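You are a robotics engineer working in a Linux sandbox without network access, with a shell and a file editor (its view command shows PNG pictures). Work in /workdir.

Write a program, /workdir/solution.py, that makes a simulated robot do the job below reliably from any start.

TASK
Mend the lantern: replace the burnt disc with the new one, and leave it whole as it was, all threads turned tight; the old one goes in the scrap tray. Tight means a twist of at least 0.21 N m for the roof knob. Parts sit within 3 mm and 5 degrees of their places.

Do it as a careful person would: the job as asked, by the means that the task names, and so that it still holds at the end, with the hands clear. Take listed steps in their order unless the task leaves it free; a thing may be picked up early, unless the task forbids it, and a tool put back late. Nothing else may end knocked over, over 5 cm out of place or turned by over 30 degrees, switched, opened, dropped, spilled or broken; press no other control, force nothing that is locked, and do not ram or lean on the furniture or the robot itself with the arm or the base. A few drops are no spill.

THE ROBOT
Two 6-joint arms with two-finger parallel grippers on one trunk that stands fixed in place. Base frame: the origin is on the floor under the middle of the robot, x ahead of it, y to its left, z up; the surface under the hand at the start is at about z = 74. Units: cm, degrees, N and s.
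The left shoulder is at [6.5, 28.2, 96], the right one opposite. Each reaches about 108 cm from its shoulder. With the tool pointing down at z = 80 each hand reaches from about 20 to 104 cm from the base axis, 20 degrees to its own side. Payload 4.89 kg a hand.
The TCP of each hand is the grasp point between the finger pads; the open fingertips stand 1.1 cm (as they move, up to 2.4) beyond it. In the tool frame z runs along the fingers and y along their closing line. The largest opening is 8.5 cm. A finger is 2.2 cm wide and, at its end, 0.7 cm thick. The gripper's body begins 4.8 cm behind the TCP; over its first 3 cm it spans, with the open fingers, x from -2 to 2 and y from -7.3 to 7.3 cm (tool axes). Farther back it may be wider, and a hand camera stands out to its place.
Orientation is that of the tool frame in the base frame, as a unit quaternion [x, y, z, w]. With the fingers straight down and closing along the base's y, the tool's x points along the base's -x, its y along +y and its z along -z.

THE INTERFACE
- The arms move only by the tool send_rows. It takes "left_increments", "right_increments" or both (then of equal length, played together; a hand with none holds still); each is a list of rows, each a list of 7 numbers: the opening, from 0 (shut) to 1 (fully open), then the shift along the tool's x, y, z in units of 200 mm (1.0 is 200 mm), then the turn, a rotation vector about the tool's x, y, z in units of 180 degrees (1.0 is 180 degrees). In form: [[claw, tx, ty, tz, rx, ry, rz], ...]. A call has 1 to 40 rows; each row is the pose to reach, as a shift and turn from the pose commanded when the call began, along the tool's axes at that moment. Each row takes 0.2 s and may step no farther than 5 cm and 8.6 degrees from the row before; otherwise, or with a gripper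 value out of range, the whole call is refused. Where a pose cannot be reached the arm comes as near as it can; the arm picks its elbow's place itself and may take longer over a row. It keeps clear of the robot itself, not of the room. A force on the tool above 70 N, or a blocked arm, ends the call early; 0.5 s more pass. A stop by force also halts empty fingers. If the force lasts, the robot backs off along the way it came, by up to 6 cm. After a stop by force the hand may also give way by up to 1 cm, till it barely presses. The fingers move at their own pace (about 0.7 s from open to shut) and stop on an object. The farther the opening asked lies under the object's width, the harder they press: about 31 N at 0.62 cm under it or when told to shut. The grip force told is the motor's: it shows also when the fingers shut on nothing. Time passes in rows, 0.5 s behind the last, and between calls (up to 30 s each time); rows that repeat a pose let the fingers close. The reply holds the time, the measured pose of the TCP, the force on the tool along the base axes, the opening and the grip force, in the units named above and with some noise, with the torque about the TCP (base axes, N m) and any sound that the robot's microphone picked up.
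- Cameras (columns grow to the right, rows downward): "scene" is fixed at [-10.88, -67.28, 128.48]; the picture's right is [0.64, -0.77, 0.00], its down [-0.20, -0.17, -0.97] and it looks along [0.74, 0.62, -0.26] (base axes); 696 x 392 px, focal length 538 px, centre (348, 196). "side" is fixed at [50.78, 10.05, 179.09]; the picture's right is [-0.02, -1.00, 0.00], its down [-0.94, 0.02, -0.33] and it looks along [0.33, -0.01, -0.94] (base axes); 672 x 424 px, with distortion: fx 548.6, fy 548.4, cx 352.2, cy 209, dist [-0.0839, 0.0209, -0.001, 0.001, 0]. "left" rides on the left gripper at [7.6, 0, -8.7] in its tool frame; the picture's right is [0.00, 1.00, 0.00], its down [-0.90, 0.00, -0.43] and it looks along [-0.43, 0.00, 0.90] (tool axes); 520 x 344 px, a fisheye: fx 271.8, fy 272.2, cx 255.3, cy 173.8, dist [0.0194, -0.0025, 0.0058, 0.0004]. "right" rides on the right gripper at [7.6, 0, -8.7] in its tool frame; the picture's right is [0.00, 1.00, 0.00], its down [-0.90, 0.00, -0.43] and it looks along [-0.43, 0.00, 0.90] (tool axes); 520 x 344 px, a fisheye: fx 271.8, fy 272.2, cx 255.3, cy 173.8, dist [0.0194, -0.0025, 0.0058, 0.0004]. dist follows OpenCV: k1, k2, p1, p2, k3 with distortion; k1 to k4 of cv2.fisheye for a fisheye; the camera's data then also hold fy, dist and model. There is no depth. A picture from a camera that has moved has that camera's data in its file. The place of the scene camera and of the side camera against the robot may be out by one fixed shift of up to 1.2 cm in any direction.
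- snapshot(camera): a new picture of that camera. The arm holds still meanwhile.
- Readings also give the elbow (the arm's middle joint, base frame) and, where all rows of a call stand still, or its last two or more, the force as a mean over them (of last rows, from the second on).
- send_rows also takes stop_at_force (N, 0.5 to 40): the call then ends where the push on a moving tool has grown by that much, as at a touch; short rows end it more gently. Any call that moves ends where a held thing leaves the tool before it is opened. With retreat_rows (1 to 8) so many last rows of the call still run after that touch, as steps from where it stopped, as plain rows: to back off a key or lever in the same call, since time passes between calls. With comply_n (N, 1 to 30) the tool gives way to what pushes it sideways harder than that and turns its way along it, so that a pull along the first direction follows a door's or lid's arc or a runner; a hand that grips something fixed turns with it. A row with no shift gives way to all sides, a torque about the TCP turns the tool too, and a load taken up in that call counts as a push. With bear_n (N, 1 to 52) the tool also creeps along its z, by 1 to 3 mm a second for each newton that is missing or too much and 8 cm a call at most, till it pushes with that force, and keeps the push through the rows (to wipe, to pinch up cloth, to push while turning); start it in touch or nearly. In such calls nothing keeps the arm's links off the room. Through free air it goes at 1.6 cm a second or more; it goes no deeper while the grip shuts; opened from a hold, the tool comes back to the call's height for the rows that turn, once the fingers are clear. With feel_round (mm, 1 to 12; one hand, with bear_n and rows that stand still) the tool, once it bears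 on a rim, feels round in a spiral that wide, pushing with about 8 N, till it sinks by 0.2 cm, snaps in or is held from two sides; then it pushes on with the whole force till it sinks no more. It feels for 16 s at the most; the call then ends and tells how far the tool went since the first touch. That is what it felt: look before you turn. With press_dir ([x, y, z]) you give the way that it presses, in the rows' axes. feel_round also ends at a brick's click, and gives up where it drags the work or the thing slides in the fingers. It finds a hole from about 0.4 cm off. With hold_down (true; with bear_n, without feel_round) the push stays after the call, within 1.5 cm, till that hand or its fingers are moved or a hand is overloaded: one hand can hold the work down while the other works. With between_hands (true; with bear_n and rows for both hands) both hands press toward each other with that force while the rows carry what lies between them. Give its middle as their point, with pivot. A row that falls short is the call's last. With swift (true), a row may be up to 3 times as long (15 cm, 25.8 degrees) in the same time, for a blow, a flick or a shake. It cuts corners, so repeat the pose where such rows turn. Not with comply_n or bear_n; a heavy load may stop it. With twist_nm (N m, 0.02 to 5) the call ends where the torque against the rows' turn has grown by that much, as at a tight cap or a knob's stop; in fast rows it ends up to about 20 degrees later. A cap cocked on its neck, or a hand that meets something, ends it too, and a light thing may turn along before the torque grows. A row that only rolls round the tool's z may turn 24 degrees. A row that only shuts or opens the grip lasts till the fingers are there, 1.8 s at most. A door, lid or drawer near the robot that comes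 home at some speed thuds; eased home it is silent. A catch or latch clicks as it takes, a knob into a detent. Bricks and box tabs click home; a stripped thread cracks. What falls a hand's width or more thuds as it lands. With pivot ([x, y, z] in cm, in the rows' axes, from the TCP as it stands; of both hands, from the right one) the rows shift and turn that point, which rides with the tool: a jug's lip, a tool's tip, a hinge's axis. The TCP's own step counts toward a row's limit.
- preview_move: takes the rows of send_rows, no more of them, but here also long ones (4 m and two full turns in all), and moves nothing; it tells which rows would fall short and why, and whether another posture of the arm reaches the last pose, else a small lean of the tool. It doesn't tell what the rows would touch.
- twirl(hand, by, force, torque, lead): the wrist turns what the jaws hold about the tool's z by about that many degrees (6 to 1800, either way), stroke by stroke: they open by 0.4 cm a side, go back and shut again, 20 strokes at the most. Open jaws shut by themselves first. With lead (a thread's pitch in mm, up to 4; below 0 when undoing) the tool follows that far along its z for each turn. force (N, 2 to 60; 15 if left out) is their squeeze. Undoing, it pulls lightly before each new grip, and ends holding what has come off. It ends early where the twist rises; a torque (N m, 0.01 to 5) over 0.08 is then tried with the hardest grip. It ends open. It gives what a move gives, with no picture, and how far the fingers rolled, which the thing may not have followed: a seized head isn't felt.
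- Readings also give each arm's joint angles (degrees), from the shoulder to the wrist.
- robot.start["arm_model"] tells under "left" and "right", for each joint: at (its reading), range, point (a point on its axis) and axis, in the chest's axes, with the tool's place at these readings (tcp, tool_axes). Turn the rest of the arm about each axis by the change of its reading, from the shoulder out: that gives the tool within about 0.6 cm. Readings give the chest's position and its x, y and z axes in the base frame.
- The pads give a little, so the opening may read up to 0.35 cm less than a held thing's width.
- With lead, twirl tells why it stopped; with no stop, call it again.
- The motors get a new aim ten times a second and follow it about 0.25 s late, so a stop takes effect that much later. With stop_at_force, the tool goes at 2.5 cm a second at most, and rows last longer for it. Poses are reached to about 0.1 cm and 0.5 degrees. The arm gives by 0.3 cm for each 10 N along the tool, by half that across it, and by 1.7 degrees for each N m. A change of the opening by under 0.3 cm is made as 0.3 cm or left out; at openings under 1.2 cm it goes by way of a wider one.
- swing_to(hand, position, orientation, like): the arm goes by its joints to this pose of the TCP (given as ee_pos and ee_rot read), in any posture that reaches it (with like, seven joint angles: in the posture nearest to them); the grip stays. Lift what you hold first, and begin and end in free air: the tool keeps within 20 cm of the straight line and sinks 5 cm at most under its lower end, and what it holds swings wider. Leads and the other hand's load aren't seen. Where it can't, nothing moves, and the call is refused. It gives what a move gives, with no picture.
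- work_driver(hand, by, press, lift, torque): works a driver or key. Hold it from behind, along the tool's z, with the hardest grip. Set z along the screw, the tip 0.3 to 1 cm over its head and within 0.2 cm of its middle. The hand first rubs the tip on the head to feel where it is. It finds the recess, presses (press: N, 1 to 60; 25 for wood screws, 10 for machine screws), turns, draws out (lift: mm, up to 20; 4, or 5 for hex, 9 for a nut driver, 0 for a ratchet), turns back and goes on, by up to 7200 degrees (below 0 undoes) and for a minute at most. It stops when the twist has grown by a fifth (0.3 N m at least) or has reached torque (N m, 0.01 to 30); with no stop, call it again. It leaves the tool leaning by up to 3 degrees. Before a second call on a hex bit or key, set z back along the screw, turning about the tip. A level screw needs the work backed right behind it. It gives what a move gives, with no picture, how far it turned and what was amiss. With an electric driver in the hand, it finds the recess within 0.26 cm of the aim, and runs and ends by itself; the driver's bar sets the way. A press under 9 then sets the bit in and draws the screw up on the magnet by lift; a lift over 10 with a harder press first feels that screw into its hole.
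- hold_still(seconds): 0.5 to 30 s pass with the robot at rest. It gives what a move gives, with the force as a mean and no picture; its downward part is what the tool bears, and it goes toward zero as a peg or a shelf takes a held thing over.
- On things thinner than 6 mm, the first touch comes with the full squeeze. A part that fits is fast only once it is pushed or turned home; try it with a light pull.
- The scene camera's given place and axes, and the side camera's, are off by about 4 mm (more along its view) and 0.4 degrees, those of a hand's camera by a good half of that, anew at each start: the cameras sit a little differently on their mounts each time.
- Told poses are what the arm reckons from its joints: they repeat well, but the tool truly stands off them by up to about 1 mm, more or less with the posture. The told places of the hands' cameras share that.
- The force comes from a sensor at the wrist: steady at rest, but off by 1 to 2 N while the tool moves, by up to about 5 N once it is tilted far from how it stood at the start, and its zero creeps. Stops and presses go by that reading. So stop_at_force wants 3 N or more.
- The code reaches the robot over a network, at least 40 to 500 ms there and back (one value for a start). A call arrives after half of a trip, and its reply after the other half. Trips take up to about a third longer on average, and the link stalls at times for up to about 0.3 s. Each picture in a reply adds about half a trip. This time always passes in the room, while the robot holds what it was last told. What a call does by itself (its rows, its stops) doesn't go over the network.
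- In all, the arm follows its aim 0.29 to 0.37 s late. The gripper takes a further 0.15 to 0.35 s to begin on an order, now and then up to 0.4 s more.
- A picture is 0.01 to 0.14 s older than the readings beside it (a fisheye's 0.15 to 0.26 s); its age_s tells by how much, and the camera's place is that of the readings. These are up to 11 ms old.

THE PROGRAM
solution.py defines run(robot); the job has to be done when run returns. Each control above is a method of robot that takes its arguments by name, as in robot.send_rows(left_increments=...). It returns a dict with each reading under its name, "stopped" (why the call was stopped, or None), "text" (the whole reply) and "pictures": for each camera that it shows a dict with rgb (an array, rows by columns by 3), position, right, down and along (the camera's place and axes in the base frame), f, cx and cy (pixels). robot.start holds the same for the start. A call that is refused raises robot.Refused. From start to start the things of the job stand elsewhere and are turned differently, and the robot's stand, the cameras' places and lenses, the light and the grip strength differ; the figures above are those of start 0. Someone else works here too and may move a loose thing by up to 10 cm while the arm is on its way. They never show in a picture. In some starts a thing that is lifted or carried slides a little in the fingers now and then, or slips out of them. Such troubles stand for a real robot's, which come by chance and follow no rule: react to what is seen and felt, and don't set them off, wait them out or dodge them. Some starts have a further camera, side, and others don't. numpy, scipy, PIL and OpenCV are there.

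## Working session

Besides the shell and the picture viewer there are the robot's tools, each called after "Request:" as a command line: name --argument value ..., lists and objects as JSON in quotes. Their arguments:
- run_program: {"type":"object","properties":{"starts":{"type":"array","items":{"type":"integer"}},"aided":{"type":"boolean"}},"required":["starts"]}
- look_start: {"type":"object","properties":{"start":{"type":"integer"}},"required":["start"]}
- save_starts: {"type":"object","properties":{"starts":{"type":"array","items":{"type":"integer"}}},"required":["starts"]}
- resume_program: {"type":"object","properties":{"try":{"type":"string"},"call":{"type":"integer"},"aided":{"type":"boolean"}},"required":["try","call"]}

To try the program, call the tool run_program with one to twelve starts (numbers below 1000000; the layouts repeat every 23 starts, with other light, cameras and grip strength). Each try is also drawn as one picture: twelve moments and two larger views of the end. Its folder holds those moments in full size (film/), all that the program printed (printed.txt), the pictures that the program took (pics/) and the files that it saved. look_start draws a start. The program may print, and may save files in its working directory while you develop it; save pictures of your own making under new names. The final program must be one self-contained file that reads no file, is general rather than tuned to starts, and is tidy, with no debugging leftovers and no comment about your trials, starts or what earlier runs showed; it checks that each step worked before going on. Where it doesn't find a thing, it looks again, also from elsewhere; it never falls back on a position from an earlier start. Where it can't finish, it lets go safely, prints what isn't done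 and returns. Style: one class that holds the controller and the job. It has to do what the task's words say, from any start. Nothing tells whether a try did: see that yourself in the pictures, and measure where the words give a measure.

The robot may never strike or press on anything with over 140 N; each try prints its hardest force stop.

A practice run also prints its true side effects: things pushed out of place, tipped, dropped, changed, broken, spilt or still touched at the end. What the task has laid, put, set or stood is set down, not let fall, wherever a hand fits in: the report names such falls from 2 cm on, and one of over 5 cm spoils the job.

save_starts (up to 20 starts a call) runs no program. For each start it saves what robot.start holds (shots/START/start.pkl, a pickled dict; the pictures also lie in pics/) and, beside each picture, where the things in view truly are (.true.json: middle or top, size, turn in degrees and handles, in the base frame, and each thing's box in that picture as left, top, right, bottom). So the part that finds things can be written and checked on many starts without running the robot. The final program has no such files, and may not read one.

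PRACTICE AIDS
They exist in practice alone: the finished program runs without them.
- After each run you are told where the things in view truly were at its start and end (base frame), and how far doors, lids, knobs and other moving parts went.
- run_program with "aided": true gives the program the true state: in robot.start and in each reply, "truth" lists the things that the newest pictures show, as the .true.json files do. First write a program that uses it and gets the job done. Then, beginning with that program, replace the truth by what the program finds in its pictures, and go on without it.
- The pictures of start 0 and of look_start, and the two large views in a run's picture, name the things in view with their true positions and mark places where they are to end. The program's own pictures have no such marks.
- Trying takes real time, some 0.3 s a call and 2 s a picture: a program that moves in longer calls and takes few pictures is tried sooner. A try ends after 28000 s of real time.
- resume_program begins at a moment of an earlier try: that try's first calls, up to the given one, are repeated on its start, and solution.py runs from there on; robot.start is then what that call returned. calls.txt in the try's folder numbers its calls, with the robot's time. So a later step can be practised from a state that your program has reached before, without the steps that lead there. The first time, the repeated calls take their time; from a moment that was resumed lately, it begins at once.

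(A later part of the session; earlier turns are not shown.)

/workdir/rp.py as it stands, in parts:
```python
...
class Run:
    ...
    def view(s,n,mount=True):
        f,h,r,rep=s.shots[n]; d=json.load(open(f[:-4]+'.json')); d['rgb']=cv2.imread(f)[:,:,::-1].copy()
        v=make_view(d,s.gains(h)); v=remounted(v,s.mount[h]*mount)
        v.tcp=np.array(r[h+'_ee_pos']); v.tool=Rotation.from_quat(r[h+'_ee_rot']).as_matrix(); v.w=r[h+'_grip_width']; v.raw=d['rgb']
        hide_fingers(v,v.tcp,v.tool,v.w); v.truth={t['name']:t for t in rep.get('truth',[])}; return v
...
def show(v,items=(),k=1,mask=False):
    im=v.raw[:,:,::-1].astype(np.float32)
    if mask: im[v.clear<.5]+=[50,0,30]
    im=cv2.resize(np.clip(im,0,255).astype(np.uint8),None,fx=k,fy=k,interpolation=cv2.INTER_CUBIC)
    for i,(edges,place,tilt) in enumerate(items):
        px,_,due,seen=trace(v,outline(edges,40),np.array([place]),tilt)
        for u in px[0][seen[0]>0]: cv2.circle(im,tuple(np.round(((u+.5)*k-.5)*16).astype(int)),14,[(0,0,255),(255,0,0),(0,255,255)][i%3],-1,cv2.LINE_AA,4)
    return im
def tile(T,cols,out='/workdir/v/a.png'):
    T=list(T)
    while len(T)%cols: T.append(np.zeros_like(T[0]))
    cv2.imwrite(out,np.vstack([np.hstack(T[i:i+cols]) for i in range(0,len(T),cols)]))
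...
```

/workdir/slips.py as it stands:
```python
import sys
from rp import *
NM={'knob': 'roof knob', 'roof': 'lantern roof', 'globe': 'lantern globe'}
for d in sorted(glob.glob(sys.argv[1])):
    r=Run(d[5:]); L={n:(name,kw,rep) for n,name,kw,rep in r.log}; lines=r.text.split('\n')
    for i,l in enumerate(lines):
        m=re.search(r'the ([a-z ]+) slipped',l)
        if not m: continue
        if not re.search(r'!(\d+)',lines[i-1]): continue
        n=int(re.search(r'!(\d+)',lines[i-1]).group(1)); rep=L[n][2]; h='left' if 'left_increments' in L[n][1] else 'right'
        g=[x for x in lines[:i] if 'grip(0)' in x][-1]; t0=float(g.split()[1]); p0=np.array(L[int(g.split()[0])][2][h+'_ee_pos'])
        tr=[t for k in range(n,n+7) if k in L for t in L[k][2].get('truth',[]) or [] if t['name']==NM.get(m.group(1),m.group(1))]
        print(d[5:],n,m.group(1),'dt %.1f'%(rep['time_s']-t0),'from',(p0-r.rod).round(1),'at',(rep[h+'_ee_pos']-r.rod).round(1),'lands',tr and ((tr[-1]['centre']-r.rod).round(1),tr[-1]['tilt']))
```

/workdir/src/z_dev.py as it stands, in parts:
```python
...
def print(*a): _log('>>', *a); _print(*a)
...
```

Request:
run_program --starts '[14,23,24,27,29,30,31,32,33,36,38,39]' --aided true

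```text
start 14: the program ran to its end; ended at 665 s after 242 calls; force stops 0; side effects: none; picture: runs/016_start14/film.png
truly, at the start (base frame, cm): new disc middle [72.7, 8.2, 74.9], turned 146.0 degrees; large louvre middle [86.0, 20.0, 81.1], turned -90.0 degrees; medium louvre middle [86.0, 20.0, 83.7], turned -90.0 degrees; lantern globe middle [86.0, 20.0, 83.0], turned -90.0 degrees; lantern roof middle [86.0, 20.0, 89.1], turned -90.0 degrees; roof knob middle [86.0, 20.0, 91.5], turned -90.0 degrees; burnt disc middle [86.0, 20.0, 78.9], turned -90.0 degrees; scrap tray top [91.0, -18.5, 74.4], turned -90.0 degrees
truly, at the end (base frame, cm): new disc middle [86.0, 20.0, 78.9], turned 151.0 degrees; large louvre middle [86.0, 20.1, 81.1], turned -85.0 degrees; medium louvre middle [86.0, 20.0, 83.7], turned -89.0 degrees; small louvre middle [84.8, 46.4, 75.3], turned -57.0 degrees; lantern globe middle [76.0, 53.0, 78.7], turned -89.0 degrees; lantern roof middle [67.0, 32.0, 75.3], turned -90.0 degrees; roof knob middle [77.9, 66.0, 75.1], turned 152.0 degrees; burnt disc middle [60.0, -4.0, 74.9], turned -89.0 degrees; scrap tray top [91.0, -18.5, 74.4], turned -90.0 degrees
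the small louvre slipped out of the fingers
the fingers met something over the small louvre
the small louvre was not found
the fingers met something over the small louvre
the fingers met something over the small louvre
the fingers met something over the small louvre
Not done: install the small louvre, install the globe, install the roof, install the knob, scrap the burnt disc

start 23: the program ran to its end; ended at 539 s after 175 calls; force stops 0; side effects: none; picture: runs/016_start23/film.png
truly, at the start (base frame, cm): new disc middle [83.5, 6.6, 74.9], turned -160.0 degrees; large louvre middle [86.0, 25.0, 81.1], turned -90.0 degrees; medium louvre middle [86.0, 25.0, 83.7], turned -90.0 degrees; lantern globe middle [86.0, 25.0, 83.0], turned -90.0 degrees; lantern roof middle [86.0, 25.0, 89.1], turned -90.0 degrees; roof knob middle [86.0, 25.0, 91.5], turned -90.0 degrees; burnt disc middle [86.0, 25.0, 78.9], turned -90.0 degrees; scrap tray top [91.0, -13.5, 74.4], turned -90.0 degrees
truly, at the end (base frame, cm): new disc middle [84.1, 10.6, 75.5], turned -160.0 degrees; large louvre middle [69.0, 19.0, 75.3], turned -90.0 degrees; medium louvre middle [96.0, 46.0, 75.3], turned -15.0 degrees; small louvre middle [97.1, 68.9, 75.3], turned -120.0 degrees; lantern globe middle [75.1, 56.0, 78.7], turned -89.0 degrees; lantern roof middle [66.0, 36.9, 75.3], turned -90.0 degrees; roof knob middle [75.0, 69.0, 75.1], turned 155.0 degrees; burnt disc middle [69.0, -8.9, 74.9], turned -90.0 degrees; scrap tray top [91.0, -13.5, 74.4], turned -90.0 degrees
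the new disc slipped out of the fingers
the new disc is no longer where it was seen
the new disc is no longer where it was seen
the new disc is no longer where it was seen
the new disc is no longer where it was seen
the new disc is no longer where it was seen
Not done: install the new disc, install the large louvre, install the medium louvre, install the small louvre, install the globe, install the roof, install the knob, scrap the burnt disc

start 24: the program ran to its end; ended at 895 s after 294 calls; force stops 0; side effects: none; picture: runs/016_start24/film.png
truly, at the start (base frame, cm): new disc middle [63.7, 18.1, 74.9], turned -159.0 degrees; large louvre middle [86.0, 20.0, 81.1], turned -90.0 degrees; medium louvre middle [86.0, 20.0, 83.7], turned -90.0 degrees; lantern globe middle [86.0, 20.0, 83.0], turned -90.0 degrees; lantern roof middle [86.0, 20.0, 89.1], turned -90.0 degrees; roof knob middle [86.0, 20.0, 91.5], turned -90.0 degrees; burnt disc middle [86.0, 20.0, 78.9], turned -90.0 degrees; scrap tray top [91.0, -18.5, 74.4], turned -90.0 degrees
truly, at the end (base frame, cm): new disc middle [86.0, 20.0, 78.9], turned -163.0 degrees; large louvre middle [86.1, 19.9, 81.1], turned -89.0 degrees; medium louvre middle [85.9, 20.0, 83.7], turned -74.0 degrees; small louvre middle [86.1, 20.0, 86.3], turned -89.0 degrees; lantern globe middle [86.1, 20.0, 83.0], turned -88.0 degrees; lantern roof middle [86.1, 20.0, 89.1], turned -89.0 degrees; roof knob middle [86.0, 20.0, 91.5], turned -10.0 degrees; burnt disc middle [91.0, -18.6, 75.3], turned -82.0 degrees; scrap tray top [91.0, -18.5, 74.4], turned -90.0 degrees
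the roof is no longer where it was seen
the knob slipped out of the fingers
The lantern is mended, and the burnt disc lies in the scrap tray.

start 27: the program ran to its end; ended at 855 s after 291 calls; force stops 0; side effects: none; picture: runs/016_start27/film.png
truly, at the start (base frame, cm): new disc middle [92.6, -5.1, 74.9], turned -170.0 degrees; large louvre middle [86.0, 15.0, 81.1], turned -90.0 degrees; medium louvre middle [86.0, 15.0, 83.7], turned -90.0 degrees; lantern globe middle [86.0, 15.0, 83.0], turned -90.0 degrees; lantern roof middle [86.0, 15.0, 89.1], turned -90.0 degrees; roof knob middle [86.0, 15.0, 91.5], turned -90.0 degrees; burnt disc middle [86.0, 15.0, 78.9], turned -90.0 degrees; scrap tray top [91.0, -23.5, 74.4], turned -90.0 degrees
truly, at the end (base frame, cm): new disc middle [86.0, 15.0, 78.9], turned -157.0 degrees; large louvre middle [86.1, 15.0, 81.1], turned -89.0 degrees; medium louvre middle [86.0, 15.0, 83.7], turned -77.0 degrees; small louvre middle [86.0, 14.9, 86.3], turned -76.0 degrees; lantern globe middle [86.1, 15.1, 83.0], turned -88.0 degrees; lantern roof middle [86.0, 15.0, 89.1], turned -90.0 degrees; roof knob middle [86.0, 15.0, 91.5], turned -81.0 degrees; burnt disc middle [91.1, -23.6, 75.3], turned -84.0 degrees; scrap tray top [91.0, -23.5, 74.4], turned -90.0 degrees
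the burnt disc slipped out of the fingers
the burnt disc is no longer where it was seen
The lantern is mended, and the burnt disc lies in the scrap tray.

start 29: the program ran to its end; ended at 1010 s after 364 calls; force stops 0; side effects: none; picture: runs/016_start29/film.png
truly, at the start (base frame, cm): new disc middle [97.7, 7.0, 74.9], turned -92.0 degrees; large louvre middle [86.0, 25.0, 81.1], turned -90.0 degrees; medium louvre middle [86.0, 25.0, 83.7], turned -90.0 degrees; lantern globe middle [86.0, 25.0, 83.0], turned -90.0 degrees; lantern roof middle [86.0, 25.0, 89.1], turned -90.0 degrees; roof knob middle [86.0, 25.0, 91.5], turned -90.0 degrees; burnt disc middle [86.0, 25.0, 78.9], turned -90.0 degrees; scrap tray top [91.0, -13.5, 74.4], turned -90.0 degrees
truly, at the end (base frame, cm): new disc middle [86.0, 25.0, 78.9], turned -116.0 degrees; large louvre middle [86.1, 25.0, 81.1], turned -89.0 degrees; medium louvre middle [86.1, 25.0, 83.7], turned -90.0 degrees; small louvre middle [86.0, 25.0, 86.3], turned -50.0 degrees; lantern globe middle [86.1, 25.0, 83.0], turned -89.0 degrees; lantern roof middle [86.0, 25.0, 89.1], turned -90.0 degrees; roof knob middle [86.0, 25.0, 91.5], turned -5.0 degrees; burnt disc middle [91.5, -13.7, 75.3], turned -90.0 degrees; scrap tray top [91.0, -13.5, 74.4], turned -90.0 degrees
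the small louvre slipped out of the fingers
the large louvre slipped out of the fingers
the medium louvre is no longer where it was seen
the small louvre slipped out of the fingers
the roof slipped out of the fingers
the roof slipped out of the fingers
the knob slipped out of the fingers
The lantern is mended, and the burnt disc lies in the scrap tray.

start 30: the program ran to its end; ended at 832 s after 278 calls; force stops 0; side effects: none; picture: runs/016_start30/film.png
truly, at the start (base frame, cm): new disc middle [76.6, 0.3, 74.9], turned -86.0 degrees; large louvre middle [86.0, 20.0, 81.1], turned -90.0 degrees; medium louvre middle [86.0, 20.0, 83.7], turned -90.0 degrees; lantern globe middle [86.0, 20.0, 83.0], turned -90.0 degrees; lantern roof middle [86.0, 20.0, 89.1], turned -90.0 degrees; roof knob middle [86.0, 20.0, 91.5], turned -90.0 degrees; burnt disc middle [86.0, 20.0, 78.9], turned -90.0 degrees; scrap tray top [91.0, -18.5, 74.4], turned -90.0 degrees
truly, at the end (base frame, cm): new disc middle [86.1, 20.0, 78.9], turned -85.0 degrees; large louvre middle [86.1, 20.0, 81.1], turned -89.0 degrees; medium louvre middle [86.1, 20.0, 83.7], turned -89.0 degrees; small louvre middle [86.0, 20.0, 86.3], turned -89.0 degrees; lantern globe middle [86.0, 20.0, 83.0], turned -88.0 degrees; lantern roof middle [86.1, 20.0, 89.1], turned -89.0 degrees; roof knob middle [86.0, 20.0, 91.5], turned -74.0 degrees; burnt disc middle [91.3, -18.5, 75.3], turned -59.0 degrees; scrap tray top [91.0, -18.5, 74.4], turned -90.0 degrees
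The lantern is mended, and the burnt disc lies in the scrap tray.

start 31: the program ran to its end; ended at 836 s after 280 calls; force stops 0; side effects: none; picture: runs/016_start31/film.png
truly, at the start (base frame, cm): new disc middle [67.0, 2.7, 74.9], turned -151.0 degrees; large louvre middle [86.0, 15.0, 81.1], turned -90.0 degrees; medium louvre middle [86.0, 15.0, 83.7], turned -90.0 degrees; lantern globe middle [86.0, 15.0, 83.0], turned -90.0 degrees; lantern roof middle [86.0, 15.0, 89.1], turned -90.0 degrees; roof knob middle [86.0, 15.0, 91.5], turned -90.0 degrees; burnt disc middle [86.0, 15.0, 78.9], turned -90.0 degrees; scrap tray top [91.0, -23.5, 74.4], turned -90.0 degrees
truly, at the end (base frame, cm): new disc middle [86.1, 15.0, 78.9], turned -151.0 degrees; large louvre middle [86.0, 15.0, 81.1], turned -85.0 degrees; medium louvre middle [86.0, 15.0, 83.7], turned -79.0 degrees; small louvre middle [86.0, 15.0, 86.3], turned -90.0 degrees; lantern globe middle [86.0, 14.9, 83.0], turned -88.0 degrees; lantern roof middle [86.0, 14.9, 89.1], turned -90.0 degrees; roof knob middle [86.0, 15.0, 91.5], turned -78.0 degrees; burnt disc middle [91.5, -23.4, 75.3], turned -85.0 degrees; scrap tray top [91.0, -23.5, 74.4], turned -90.0 degrees
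the large louvre slipped out of the fingers
The lantern is mended, and the burnt disc lies in the scrap tray.

start 32: the program ran to its end; ended at 787 s after 267 calls; force stops 0; side effects: none; picture: runs/016_start32/film.png
truly, at the start (base frame, cm): new disc middle [84.8, 10.2, 74.9], turned -108.0 degrees; large louvre middle [86.0, 30.0, 81.1], turned -90.0 degrees; medium louvre middle [86.0, 30.0, 83.7], turned -90.0 degrees; small louvre middle [86.0, 30.0, 86.3], turned -90.0 degrees; lantern globe middle [86.0, 30.0, 83.0], turned -90.0 degrees; lantern roof middle [86.0, 30.0, 89.1], turned -90.0 degrees; roof knob middle [86.0, 30.0, 91.5], turned -90.0 degrees; burnt disc middle [86.0, 30.0, 78.9], turned -90.0 degrees; scrap tray top [91.0, -8.5, 74.4], turned -90.0 degrees
truly, at the end (base frame, cm): new disc middle [86.1, 29.9, 78.9], turned -75.0 degrees; large louvre middle [86.1, 30.0, 81.1], turned -90.0 degrees; medium louvre middle [86.0, 29.9, 83.7], turned -91.0 degrees; small louvre middle [86.1, 29.9, 86.3], turned -88.0 degrees; lantern globe middle [86.1, 29.9, 83.0], turned -91.0 degrees; lantern roof middle [86.0, 30.0, 89.1], turned -90.0 degrees; roof knob middle [86.0, 30.0, 91.5], turned -67.0 degrees; burnt disc middle [91.1, -8.4, 75.3], turned -90.0 degrees; scrap tray top [91.0, -8.5, 74.4], turned -90.0 degrees
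The lantern is mended, and the burnt disc lies in the scrap tray.

start 33: the program ran to its end; ended at 776 s after 269 calls; force stops 0; side effects: none; picture: runs/016_start33/film.png
truly, at the start (base frame, cm): new disc middle [79.6, 4.3, 74.9], turned -13.0 degrees; large louvre middle [86.0, 20.0, 81.1], turned -90.0 degrees; medium louvre middle [86.0, 20.0, 83.7], turned -90.0 degrees; lantern globe middle [86.0, 20.0, 83.0], turned -90.0 degrees; lantern roof middle [86.0, 20.0, 89.1], turned -90.0 degrees; roof knob middle [86.0, 20.0, 91.5], turned -90.0 degrees; burnt disc middle [86.0, 20.0, 78.9], turned -90.0 degrees; scrap tray top [91.0, -18.5, 74.4], turned -90.0 degrees
truly, at the end (base frame, cm): new disc middle [86.0, 20.0, 78.9], turned -14.0 degrees; large louvre middle [86.0, 20.0, 81.1], turned -90.0 degrees; medium louvre middle [86.0, 20.1, 83.7], turned -89.0 degrees; small louvre middle [86.0, 20.1, 86.3], turned -88.0 degrees; lantern globe middle [86.0, 20.0, 83.0], turned -87.0 degrees; lantern roof middle [86.1, 20.0, 89.1], turned -89.0 degrees; roof knob middle [86.0, 20.0, 91.5], turned -74.0 degrees; burnt disc middle [91.4, -18.5, 75.3], turned -89.0 degrees; scrap tray top [91.0, -18.5, 74.4], turned -90.0 degrees
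The lantern is mended, and the burnt disc lies in the scrap tray.

start 36: the program ran to its end; ended at 820 s after 277 calls; force stops 0; side effects: none; picture: runs/016_start36/film.png
truly, at the start (base frame, cm): new disc middle [89.0, 6.1, 74.9], turned -144.0 degrees; large louvre middle [86.0, 25.0, 81.1], turned -90.0 degrees; medium louvre middle [86.0, 25.0, 83.7], turned -90.0 degrees; lantern globe middle [86.0, 25.0, 83.0], turned -90.0 degrees; lantern roof middle [86.0, 25.0, 89.1], turned -90.0 degrees; roof knob middle [86.0, 25.0, 91.5], turned -90.0 degrees; burnt disc middle [86.0, 25.0, 78.9], turned -90.0 degrees; scrap tray top [91.0, -13.5, 74.4], turned -90.0 degrees
truly, at the end (base frame, cm): new disc middle [86.1, 25.0, 78.9], turned -143.0 degrees; large louvre middle [86.0, 25.0, 81.1], turned -90.0 degrees; medium louvre middle [86.1, 25.0, 83.7], turned -89.0 degrees; small louvre middle [86.0, 25.0, 86.3], turned -89.0 degrees; lantern globe middle [86.1, 25.0, 83.0], turned -88.0 degrees; lantern roof middle [86.1, 25.0, 89.1], turned -90.0 degrees; roof knob middle [86.0, 25.0, 91.5], turned -102.0 degrees; burnt disc middle [91.5, -13.7, 75.3], turned -90.0 degrees; scrap tray top [91.0, -13.5, 74.4], turned -90.0 degrees
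the fingers did not get the new disc
The lantern is mended, and the burnt disc lies in the scrap tray.

start 38: the program ran to its end; ended at 782 s after 269 calls; force stops 0; side effects: none; picture: runs/016_start38/film.png
truly, at the start (base frame, cm): new disc middle [88.9, 1.3, 74.9], turned -132.0 degrees; large louvre middle [86.0, 20.0, 81.1], turned -90.0 degrees; medium louvre middle [86.0, 20.0, 83.7], turned -90.0 degrees; lantern globe middle [86.0, 20.0, 83.0], turned -90.0 degrees; lantern roof middle [86.0, 20.0, 89.1], turned -90.0 degrees; roof knob middle [86.0, 20.0, 91.5], turned -90.0 degrees; burnt disc middle [86.0, 20.0, 78.9], turned -90.0 degrees; scrap tray top [91.0, -18.5, 74.4], turned -90.0 degrees
truly, at the end (base frame, cm): new disc middle [86.0, 20.0, 78.9], turned -163.0 degrees; large louvre middle [86.1, 20.0, 81.1], turned -89.0 degrees; medium louvre middle [86.0, 19.9, 83.7], turned -89.0 degrees; small louvre middle [86.1, 20.0, 86.3], turned -89.0 degrees; lantern globe middle [86.0, 20.1, 83.0], turned -88.0 degrees; lantern roof middle [86.0, 20.0, 89.1], turned -91.0 degrees; roof knob middle [86.0, 20.0, 91.5], turned -72.0 degrees; burnt disc middle [91.4, -18.6, 75.3], turned -82.0 degrees; scrap tray top [91.0, -18.5, 74.4], turned -90.0 degrees
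The lantern is mended, and the burnt disc lies in the scrap tray.

start 39: the program ran to its end; ended at 893 s after 286 calls; force stops 0; side effects: none; picture: runs/016_start39/film.png
truly, at the start (base frame, cm): new disc middle [66.1, 7.9, 74.9], turned 129.0 degrees; large louvre middle [86.0, 20.0, 81.1], turned -90.0 degrees; medium louvre middle [86.0, 20.0, 83.7], turned -90.0 degrees; lantern globe middle [86.0, 20.0, 83.0], turned -90.0 degrees; lantern roof middle [86.0, 20.0, 89.1], turned -90.0 degrees; roof knob middle [86.0, 20.0, 91.5], turned -90.0 degrees; burnt disc middle [86.0, 20.0, 78.9], turned -90.0 degrees; scrap tray top [91.0, -18.5, 74.4], turned -90.0 degrees
truly, at the end (base frame, cm): new disc middle [85.9, 20.0, 78.9], turned 130.0 degrees; large louvre middle [86.0, 20.0, 81.1], turned -119.0 degrees; medium louvre middle [86.0, 20.0, 83.7], turned -88.0 degrees; small louvre middle [86.1, 20.0, 86.3], turned -89.0 degrees; lantern globe middle [85.9, 20.0, 83.0], turned -87.0 degrees; lantern roof middle [86.0, 20.0, 89.1], turned -90.0 degrees; roof knob middle [86.0, 20.0, 91.5], turned -73.0 degrees; burnt disc middle [91.1, -18.7, 75.3], turned -89.0 degrees; scrap tray top [91.0, -18.5, 74.4], turned -90.0 degrees
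the fingers met something over the large louvre
The lantern is mended, and the burnt disc lies in the scrap tray.
```

```bash
cd /workdir && cat rp.py | head -60; grep -n "install(small" runs/016_start14/dev.txt; awk '/install\(small/{f=1} f' runs/016_start14/dev.txt | cut -c1-220 | head -70
```

```text
"""offline access to a run's pictures"""
import pickle,json,glob,sys,re,cv2,numpy as np
sys.path.insert(0,'/workdir')
exec(open('/workdir/src/a_vision.py').read()+open('/workdir/src/b_job.py').read())
np.set_printoptions(precision=2,suppress=True,linewidth=180)
class Run:
    def __init__(s,name):
        s.dir=f'/workdir/runs/{name}'; s.saved,s.log=pickle.load(open(s.dir+'/log.pkl','rb'))
        s.files=sorted(f for f in glob.glob(s.dir+'/pics/*.png') if not f.split('/')[-1].startswith('000'))
        s.shots={}; last=None; k=0
        for n,name,kw,rep in s.log:
            if name=='snapshot': s.shots[n]=(s.files[k],kw['camera'],last,rep); k+=1
            elif 'left_ee_pos' in rep: last=rep
        s.mount=pickle.loads(s.saved[-1][1])['mounting']; s.rod=pickle.loads(s.saved[-1][1])['rod']
        s.text=open((glob.glob(s.dir+'/dev.txt')+[s.dir+'/printed.txt'])[0]).read()
    def view(s,n,mount=True):
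        f,h,r,rep=s.shots[n]; d=json.load(open(f[:-4]+'.json')); d['rgb']=cv2.imread(f)[:,:,::-1].copy()
        v=make_view(d,s.gains(h)); v=remounted(v,s.mount[h]*mount)
        v.tcp=np.array(r[h+'_ee_pos']); v.tool=Rotation.from_quat(r[h+'_ee_rot']).as_matrix(); v.w=r[h+'_grip_width']; v.raw=d['rgb']
        hide_fingers(v,v.tcp,v.tool,v.w); v.truth={t['name']:t for t in rep.get('truth',[])}; return v
    def gains(s,h):
        f=s.dir+f'/pics/000_{h}.png'; d=json.load(open(f[:-4]+'.json')); d['rgb']=cv2.imread(f)[:,:,::-1].copy(); v=make_view(d)
        ax=v.axes.T@np.array([[0,1,0],[-.9,0,-.43],[-.43,0,.9]]); hide_fingers(v,v.place-ax@[7.6,0,-8.7],ax,8.5); return white_balance(v)
    def calls(s,pat): return [int(l.split()[0]) for l in s.text.split('\n') if re.search(pat,l)]
def show(v,items=(),k=1,mask=False):
    im=v.raw[:,:,::-1].astype(np.float32)
    if mask: im[v.clear<.5]+=[50,0,30]
    im=cv2.resize(np.clip(im,0,255).astype(np.uint8),None,fx=k,fy=k,interpolation=cv2.INTER_CUBIC)
    for i,(edges,place,tilt) in enumerate(items):
        px,_,due,seen=trace(v,outline(edges,40),np.array([place]),tilt)
        for u in px[0][seen[0]>0]: cv2.circle(im,tuple(np.round(((u+.5)*k-.5)*16).astype(int)),14,[(0,0,255),(255,0,0),(0,255,255)][i%3],-1,cv2.LINE_AA,4)
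    return im
def tile(T,cols,out='/workdir/v/a.png'):
    T=list(T)
    while len(T)%cols: T.append(np.zeros_like(T[0]))
    cv2.imwrite(out,np.vstack([np.hstack(T[i:i+cols]) for i in range(0,len(T),cols)]))
PARTS={p.name:p for p in lantern_parts()}
165: 158  472.2 install(small louvre) [left]
188: 173  506.9 install(small louvre) [left]
207: 183  530.5 install(small louvre) [left]
226: 208  588.5 install(small louvre) [left]
246: 220  614.5 install(small louvre) [left]
266: 232  640.3 install(small louvre) [left]
 158  472.2 install(small louvre) [left]
 158  472.2   find(small louvre) [left]
 160  478.5     grip(8.50) -> 
                search small louvre near [95.03 68.09 74.  ] -> [94.99 67.94 74.  ] [0.88] (0.2s)
 161  478.5   find(small louvre) -> [94.99 67.94 74.  ] mounted False TRUE [95.1, 68.0] foot 74.0 zc-h/2 74.00 yaw -135.0 tilt 0
 161  478.5   fetch(left, small louvre, 28) [left]
 161  478.5     take(small louvre, yaw-51/lean28) [left]
 163  483.9         grip(4.20) -> 
                    search small louvre near [94.99 67.94 74.  ] -> [95.08 67.99 74.02] [0.89] (0.0s)
 164  483.9       hover(small louvre, yaw-51/lean28, 4.20) -> [95.08 67.99 74.  ] mount  TRUE [95.1, 68.0] foot 74.0 zc-h/2 74.00 yaw -135.0 tilt 0
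 165  488.5       probe([94.61 68.57 77.82], 6) -> False at [94.61 68.57 77.87] F [1.4, -1.9, 0.9] Tz 0.05 w 4.22
 166  489.9       grip(0) ->  at [94.61 68.57 77.88] F [1.3, -1.7, 1.2] Tz 0.05 w 2.41
 167  493.8     probe([94.61 68.57 81.82], 15) -> False at [94.58 68.51 81.79] F [1.3, -2.2, 0.4] Tz 0.02 w 2.35
      !168 send_rows stopped in row 12 (left hand): the held thing left the tool; the commanded pose is now the measured one ['heard: thud']
>> the small louvre slipped out of the fingers
 168  496.6 recover() [left]
 168  496.6   let_go() [left]
 169  498.1     grip(1.70) -> 
 170  502.0     probe([90.43 46.99 93.9 ], 15) -> False at [90.47 47.04 93.9 ] F [1.6, -2.3, 0.5] Tz 0.05 w 1.67
 170  502.0   find(globe) [left]
 172  506.9     grip(8.50) -> 
                search globe near [76.   53.02 74.  ] -> [75.98 52.99 73.88] [0.73] (0.7s)
 173  506.9   find(globe) -> [75.98 52.99 74.  ] mounted False TRUE [76.0, 53.0] foot 74.0 zc-h/2 73.95 yaw -89.0 tilt 0
 173  506.9 install(small louvre) [left]
 173  506.9   find(small louvre) [left]
                search small louvre near [91.08 46.62 74.  ] -> [84.64 46.28 74.08] [0.72] (0.2s)
 175  510.4   find(small louvre) -> [84.64 46.28 74.  ] mounted False TRUE [84.7, 46.4] foot 74.0 zc-h/2 74.00 yaw -57.0 tilt 180
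 175  510.4   fetch(left, small louvre, 28) [left]
 175  510.4     shift(small louvre, [66.  0. 74.]) [left]
 175  510.4       take(small louvre, yaw-51/lean0) [left]
 177  516.5           grip(4.20) -> 
                      search small louvre near [84.64 46.28 74.  ] -> [84.75 46.37 74.04] [0.55] (0.0s)
 178  516.5         hover(small louvre, yaw-51/lean0, 4.20) -> [84.75 46.37 74.  ] mount  TRUE [84.7, 46.4] foot 74.0 zc-h/2 74.00 yaw -57.0 tilt 180
 179  520.9         probe([84.75 46.37 77.58], 6) -> True at [84.69 46.33 78.61] F [-0.2, 0.3, 1.8] Tz 0.04 w 4.15
>> the fingers met something over the small louvre
 179  520.9 recover() [left]
 179  520.9   let_go() [left]
 180  524.8     probe([84.73 46.35 82.61], 15) -> False at [84.67 46.33 82.59] F [-0.2, -0.1, -0.6] Tz 0.01 w 4.15
 180  524.8   find(globe) [left]
 182  530.5     grip(8.50) -> 
                search globe near [75.98 52.99 74.  ] -> [75.98 52.98 73.85] [0.73] (0.7s)
 183  530.5   find(globe) -> [75.98 52.98 74.  ] mounted False TRUE [76.0, 53.0] foot 74.0 zc-h/2 73.95 yaw -89.0 tilt 0
 183  530.5 install(small louvre) [left]
 183  530.5   find(small louvre) [left]
                search small louvre near [84.75 46.37 74.  ] -> None  (0.2s)
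                search small louvre near [84. 50. 74.] -> None  (0.2s)
                search small louvre near [66. 48. 74.] -> None  (0.2s)
                search small louvre near [86. 72. 74.] -> None  (0.2s)
                search small louvre near [88. 12. 74.] -> None  (0.1s)
                search small louvre near [70. 14. 74.] -> None  (0.2s)
                search small louvre near [62. 75. 74.] -> None  (0.2s)
                search small louvre near [ 84. -20.  74.] -> None  (0.2s)
                search small louvre near [ 62. -22.  74.] -> None  (0.2s)
                search small louvre near [ 80. -45.  74.] -> None  (0.2s)
>> the small louvre was not found
 204  577.6 recover() [right]
 204  577.6   let_go() [right]
 205  582.0     probe([ 79.97 -44.98 114.  ], 15) -> False at [ 79.91 -44.97 113.97] F [-0.9, 0.5, 0.6] Tz -0.01 w 8.53
 205  582.0   find(globe) [right]
                search globe near [75.98 52.98 74.  ] -> [76.   52.99 73.87] [0.74] (0.7s)
 208  588.5   find(globe) -> [76.   52.99 74.  ] mounted False TRUE [76.0, 53.0] foot 74.0 zc-h/2 73.95 yaw -89.0 tilt 0
 208  588.5 install(small louvre) [left]
 208  588.5   find(small louvre) [left]
                search small louvre near [84.75 46.37 74.  ] -> None  (0.2s)
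                search small louvre near [84. 50. 74.] -> [84.69 46.29 73.97] [0.67] (0.2s)
 212  594.1   find(small louvre) -> [84.69 46.29 74.  ] mounted False TRUE [84.8, 46.4] foot 74.0 zc-h/2 74.00 yaw -57.0 tilt 180
 212  594.1   fetch(left, small louvre, 28) [left]
 212  594.1     shift(small louvre, [66.  0. 74.]) [left]
 212  594.1       take(small louvre, yaw-51/lean0) [left]
 214  600.9           grip(4.20) -> 
```

```bash
cd /workdir && awk '/install\(new/{f=1} f' runs/016_start23/dev.txt | cut -c1-220 | head -50; python3 slips.py 'runs/016_start*'
```

```text
 115  376.4 install(new disc) [left]
 115  376.4   find(new disc) [left]
 117  383.4     grip(8.50) -> 
                search new disc near [83.35  6.74 74.  ] -> [83.4   6.61 74.07] [0.92] (0.4s)
 118  383.4   find(new disc) -> [83.4   6.61 74.  ] mounted False TRUE [83.5, 6.6] foot 74.0 zc-h/2 74.00 yaw -160.0 tilt 0
 118  383.4   fetch(left, new disc, 37) [left]
 118  383.4     take(new disc, yaw-3/lean37) [left]
 120  389.5         grip(4.40) -> 
                    search new disc near [83.4   6.61 74.  ] -> [83.52  6.59 74.03] [0.96] (0.0s)
 121  389.5       hover(new disc, yaw-3/lean37, 4.40) -> [83.52  6.59 74.  ] mount  TRUE [83.5, 6.6] foot 74.0 zc-h/2 74.00 yaw -160.0 tilt 0
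 122  394.6       probe([82.53  6.63 77.01], 6) -> False at [82.44  6.65 77.02] F [-1.3, 1.5, -2.0] Tz -0.16 w 4.43
 123  396.3       grip(0) ->  at [82.44  6.65 77.01] F [-1.2, 1.7, -1.8] Tz -0.19 w 2.39
 124  400.5     probe([82.53  6.63 81.01], 15) -> False at [82.49  6.65 81.01] F [-1.4, 1.4, -3.8] Tz -0.16 w 2.39
      !125 send_rows stopped in row 6 (left hand): the held thing left the tool; the commanded pose is now the measured one []
>> the new disc slipped out of the fingers
 125  402.5 recover() [left]
 125  402.5   let_go() [left]
 126  404.1     grip(1.70) -> 
 127  408.3     probe([83.3  12.98 96.22], 15) -> False at [83.29 13.01 96.22] F [-0.9, 1.7, -2.6] Tz -0.21 w 1.68
 127  408.3   find(globe) [left]
 129  415.0     grip(8.50) -> 
                search globe near [75.05 56.07 74.  ] -> [75.07 56.06 73.9 ] [0.79] (0.7s)
 130  415.0   find(globe) -> [75.07 56.06 74.  ] mounted False TRUE [75.1, 56.0] foot 74.0 zc-h/2 73.95 yaw -89.0 tilt 0
 130  415.0 install(new disc) [left]
 130  415.0   find(new disc) [left]
                search new disc near [86.   25.02 78.  ] -> None  (0.0s)
                search new disc near [84.29 12.94 74.  ] -> [84.11 10.75 74.22] [0.85] (0.4s)
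 134  423.2   find(new disc) -> [84.11 10.75 74.  ] mounted False TRUE [84.1, 10.6] foot 73.8 zc-h/2 74.60 yaw -160.0 tilt 6
 134  423.2   fetch(left, new disc, 37) [left]
 134  423.2     take(new disc, yaw57/lean37) [left]
 136  430.0         grip(4.40) -> 
                    search new disc near [84.11 10.75 74.  ] -> None  (0.0s)
>> the new disc is no longer where it was seen
 137  430.0 recover() [left]
 137  430.0   let_go() [left]
 138  434.6     probe([83.58  9.88 85.52], 15) -> False at [83.6   9.88 85.53] F [1.0, -0.4, 0.4] Tz 0.0 w 4.43
 138  434.6   find(globe) [left]
 140  442.2     grip(8.50) -> 
                search globe near [75.07 56.06 74.  ] -> [75.06 56.04 73.91] [0.79] (0.7s)
 141  442.2   find(globe) -> [75.06 56.04 74.  ] mounted False TRUE [75.1, 56.0] foot 74.0 zc-h/2 73.95 yaw -89.0 tilt 0
 141  442.2 install(new disc) [left]
 141  442.2   find(new disc) [left]
                search new disc near [84.11 10.75 74.  ] -> [84.09 10.79 74.29] [0.88] (0.4s)
 143  448.3   find(new disc) -> [84.09 10.79 74.  ] mounted False TRUE [84.1, 10.6] foot 73.8 zc-h/2 74.60 yaw -160.0 tilt 6
 143  448.3   fetch(left, new disc, 37) [left]
 143  448.3     take(new disc, yaw57/lean37) [left]
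 145  455.4         grip(4.40) -> 
                    search new disc near [84.09 10.79 74.  ] -> None  (0.0s)
>> the new disc is no longer where it was seen
 146  455.4 recover() [left]
016_start14 168 small louvre dt 6.7 from [ 8.6 48.6  3.9] at [ 4.4 27.  15.9] lands (array([-1.3, 26.4,  1.3]), 180)
016_start23 125 new disc dt 6.2 from [ -3.6 -18.4   3. ] at [ -2.7 -12.   18.2] lands (array([ -1.9, -14.4,   1.5]), 6)
016_start24 232 knob dt 7.8 from [-8.  46.   2.5] at [-3.8 21.8  7.1] lands (array([-4.5, 26. ,  1.1]), 0)
016_start27 258 burnt disc dt 3.5 from [-13.9 -22.1   2.8] at [-13.9 -22.1   6.5] lands (array([-13.8, -22. ,   0.9]), 0)
016_start29 81 small louvre dt 14.8 from [-0.8  0.  14.8] at [13.3 42.4  6.7] lands (array([16.3, 40. ,  1.3]), 0)
016_start29 144 large louvre dt 3.3 from [15.6 24.3  3.8] at [15.6 24.4  7.4] lands (array([15.5, 25.2,  1.3]), 0)
016_start29 197 small louvre dt 5.9 from [15.5 40.1  3.9] at [11.1 29.5 15.3] lands (array([ 7.3, 30.1,  1.3]), 0)
016_start29 241 roof dt 5.4 from [-20.9  15.    3.8] at [-16.3  11.6  12.7] lands (array([-19.5,  13.7,   1.3]), 0)
016_start29 252 roof dt 2.0 from [-19.5  13.7   3.8] at [-19.5  13.7   5.7] lands (array([-19.5,  13.7,   1.3]), 0)
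016_start29 284 knob dt 4.2 from [-10.   43.    2.6] at [-10.1  43.    6.7] lands (array([ 3.9, 36.5,  1.5]), 90)
016_start31 137 large louvre dt 2.1 from [-26.7  36.2   3.8] at [-26.7  36.2   5.8] lands (array([-25.9,  36. ,   1.3]), 0)
```

```bash
cd /workdir && cat > q1.py <<'E'
from rp import *
T=[]
for nm in ('016_start14','016_start23','016_start29','016_start32','016_start27','016_start24'):
    r=Run(nm); st=pickle.loads(r.saved[9][1]); b=st['bare']
    im=cv2.resize(np.dstack([b*60+30,b*130+30,b*60+30]).astype(np.uint8)[::-1,::-1],None,fx=3,fy=3,interpolation=0)
    px=lambda p:(int((90-p[1]+.5)*3),int((145-p[0]+.5)*3))
    for p in st['parts']:
        cv2.circle(im,px(p.place),int(p.radius*3),(255,255,255),1); cv2.putText(im,p.name[:2],px(p.place),0,.35,(0,255,255))
    cv2.circle(im,px(st['rod']),21,(0,0,255),1)
    for w in st['tray'].walls: cv2.circle(im,px(w),1,(0,0,255),1)
    for x in (50,60,100): cv2.line(im,px((x,90)),px((x,85)),(255,255,255)); cv2.putText(im,str(x),px((x,84)),0,.35,(255,255,255))
    cv2.putText(im,nm,(5,15),0,.45,(255,255,255)); T.append(im[90:350])
tile(T,3)
E
python3 q1.py; cat t3.py | head -30
```

```text
# offline check of the parking plan and the stances in all saved layouts
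from rp import *
import time
N=SimpleNamespace
for s in range(20):
    th={}
    for f in glob.glob(f'shots/{s}/pics/*.true.json'):
        for t in json.load(open(f))['things']: th[t['name']]=t
    j=LanternRepair(N(start=pickle.load(open(f'shots/{s}/start.pkl','rb'))))
    j.set_rod(np.array(th['lantern roof']['centre'])); j.new.place=np.r_[th['new disc']['centre'][:2],74]; yL=j.rod[1]
    c=np.array(th['scrap tray']['top'][:2]); cs=c+9.3*np.array([[1,1],[1,-1],[-1,-1],[-1,1]])
    j.tray=N(place=np.r_[c,74],walls=np.array([a+(b-a)*t for a,b in zip(cs,np.roll(cs,1,0)) for t in np.arange(0,1,1/8)]))
    X,Y=j.cells[...,0],j.cells[...,1]; j.bare=(X>47)&(np.abs(Y-yL)<70)&(X<np.where(Y<yL+15,97,112))&~((np.abs(X-c[0])<10)&(np.abs(Y-c[1])<10))
    out=[]; t0=time.time()
    for p in j.parts[:-1]:
        spot,ax=j.berth(p,j.rod+p.berth,p.lean); p.place,p.mounted=spot,False; out.append(str((spot-j.rod)[:2].round().astype(int)))
    a=j.stance('left',j.new,j.new.place,[37]); sh=''
    if a is None:
        for h in BASES:
            a=j.stance(h,j.new,j.new.place,(0,10,20,30,40))
            if a is not None:
                j.hand=h; sp=j.berth(j.new,MIDDLE,lean_of(a[2]))[0]; sh=f'SHIFT {h} {lean_of(a[2]):.0f} -> {sp[:2]} {j.stance("left",j.new,sp,[37]) is not None}'; break
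    w=[(h,lean,j.stance(h,j.burnt,j.burnt.place,[lean]) is not None) for lean in (0,8,16,24) for h in BASES if j.stance(h,j.burnt,j.tray.place+[0,0,.4],[lean]) is not None]
    print(s,yL,(j.new.place-j.rod)[:2].round(),''.join(out),sh,w[0],'%.1fs'%(time.time()-t0))
```

View /workdir/v/a.png

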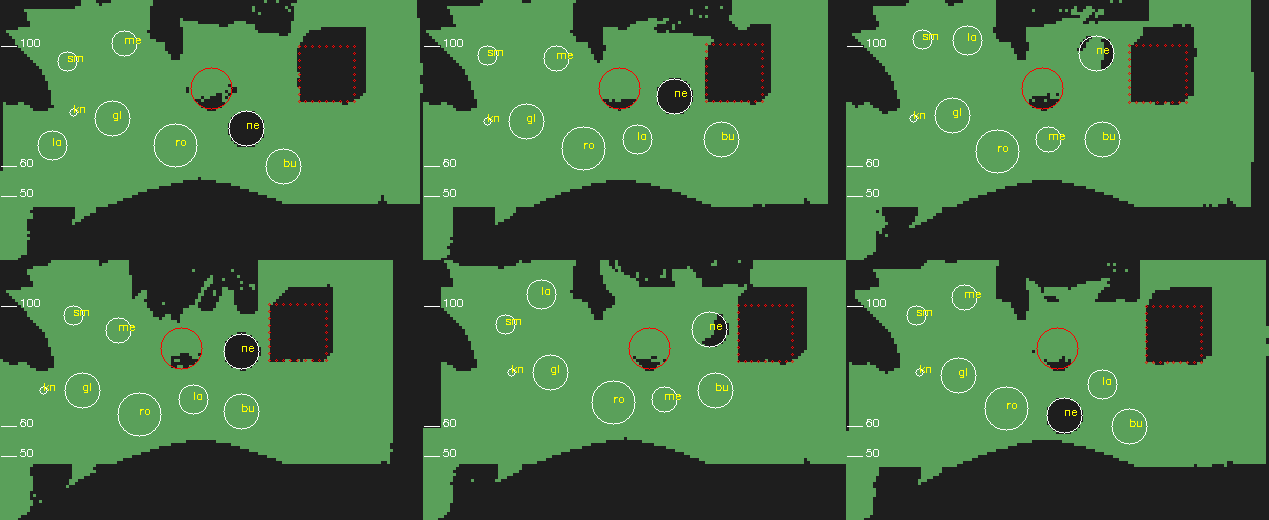

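```bash
cd /workdir && cat > q2.py <<'E'
from rp import *
r=Run('016_start14'); q=Run('016_start23')
print(sorted(r.shots)[-30:], sorted(q.shots)[-20:])
T=[show(r.view(n),k=1.3) for n in (175,178)]+[show(q.view(n),k=1.3) for n in (134,137)]
tile(T,2)
print(r.view(178).truth.get('small louvre')); print(q.view(137).truth.get('new disc')); print(q.view(137).truth.keys())
E
python3 q2.py
```

```text
[154, 158, 161, 164, 173, 175, 178, 183, 185, 187, 189, 191, 193, 195, 197, 199, 201, 204, 208, 210, 212, 215, 220, 222, 224, 227, 232, 234, 236, 239] [102, 112, 118, 121, 130, 132, 134, 137, 141, 143, 146, 150, 152, 155, 159, 161, 164, 168, 170, 173]
{'name': 'small louvre', 'centre': [84.7, 46.4, 75.3], 'size': [7.0, 7.0, 2.6], 'yaw': -57.0, 'tilt': 180, 'foot_top_z': [74.0, 76.6]}
{'name': 'new disc', 'centre': [84.1, 10.6, 75.5], 'size': [12.2, 12.2, 1.8], 'yaw': -160.0, 'tilt': 6, 'foot_top_z': [73.8, 77.2]}
dict_keys(['new disc', 'large louvre', 'medium louvre', 'lantern globe', 'lantern roof', 'roof knob', 'burnt disc', 'scrap tray', 'lantern leaflet'])
```

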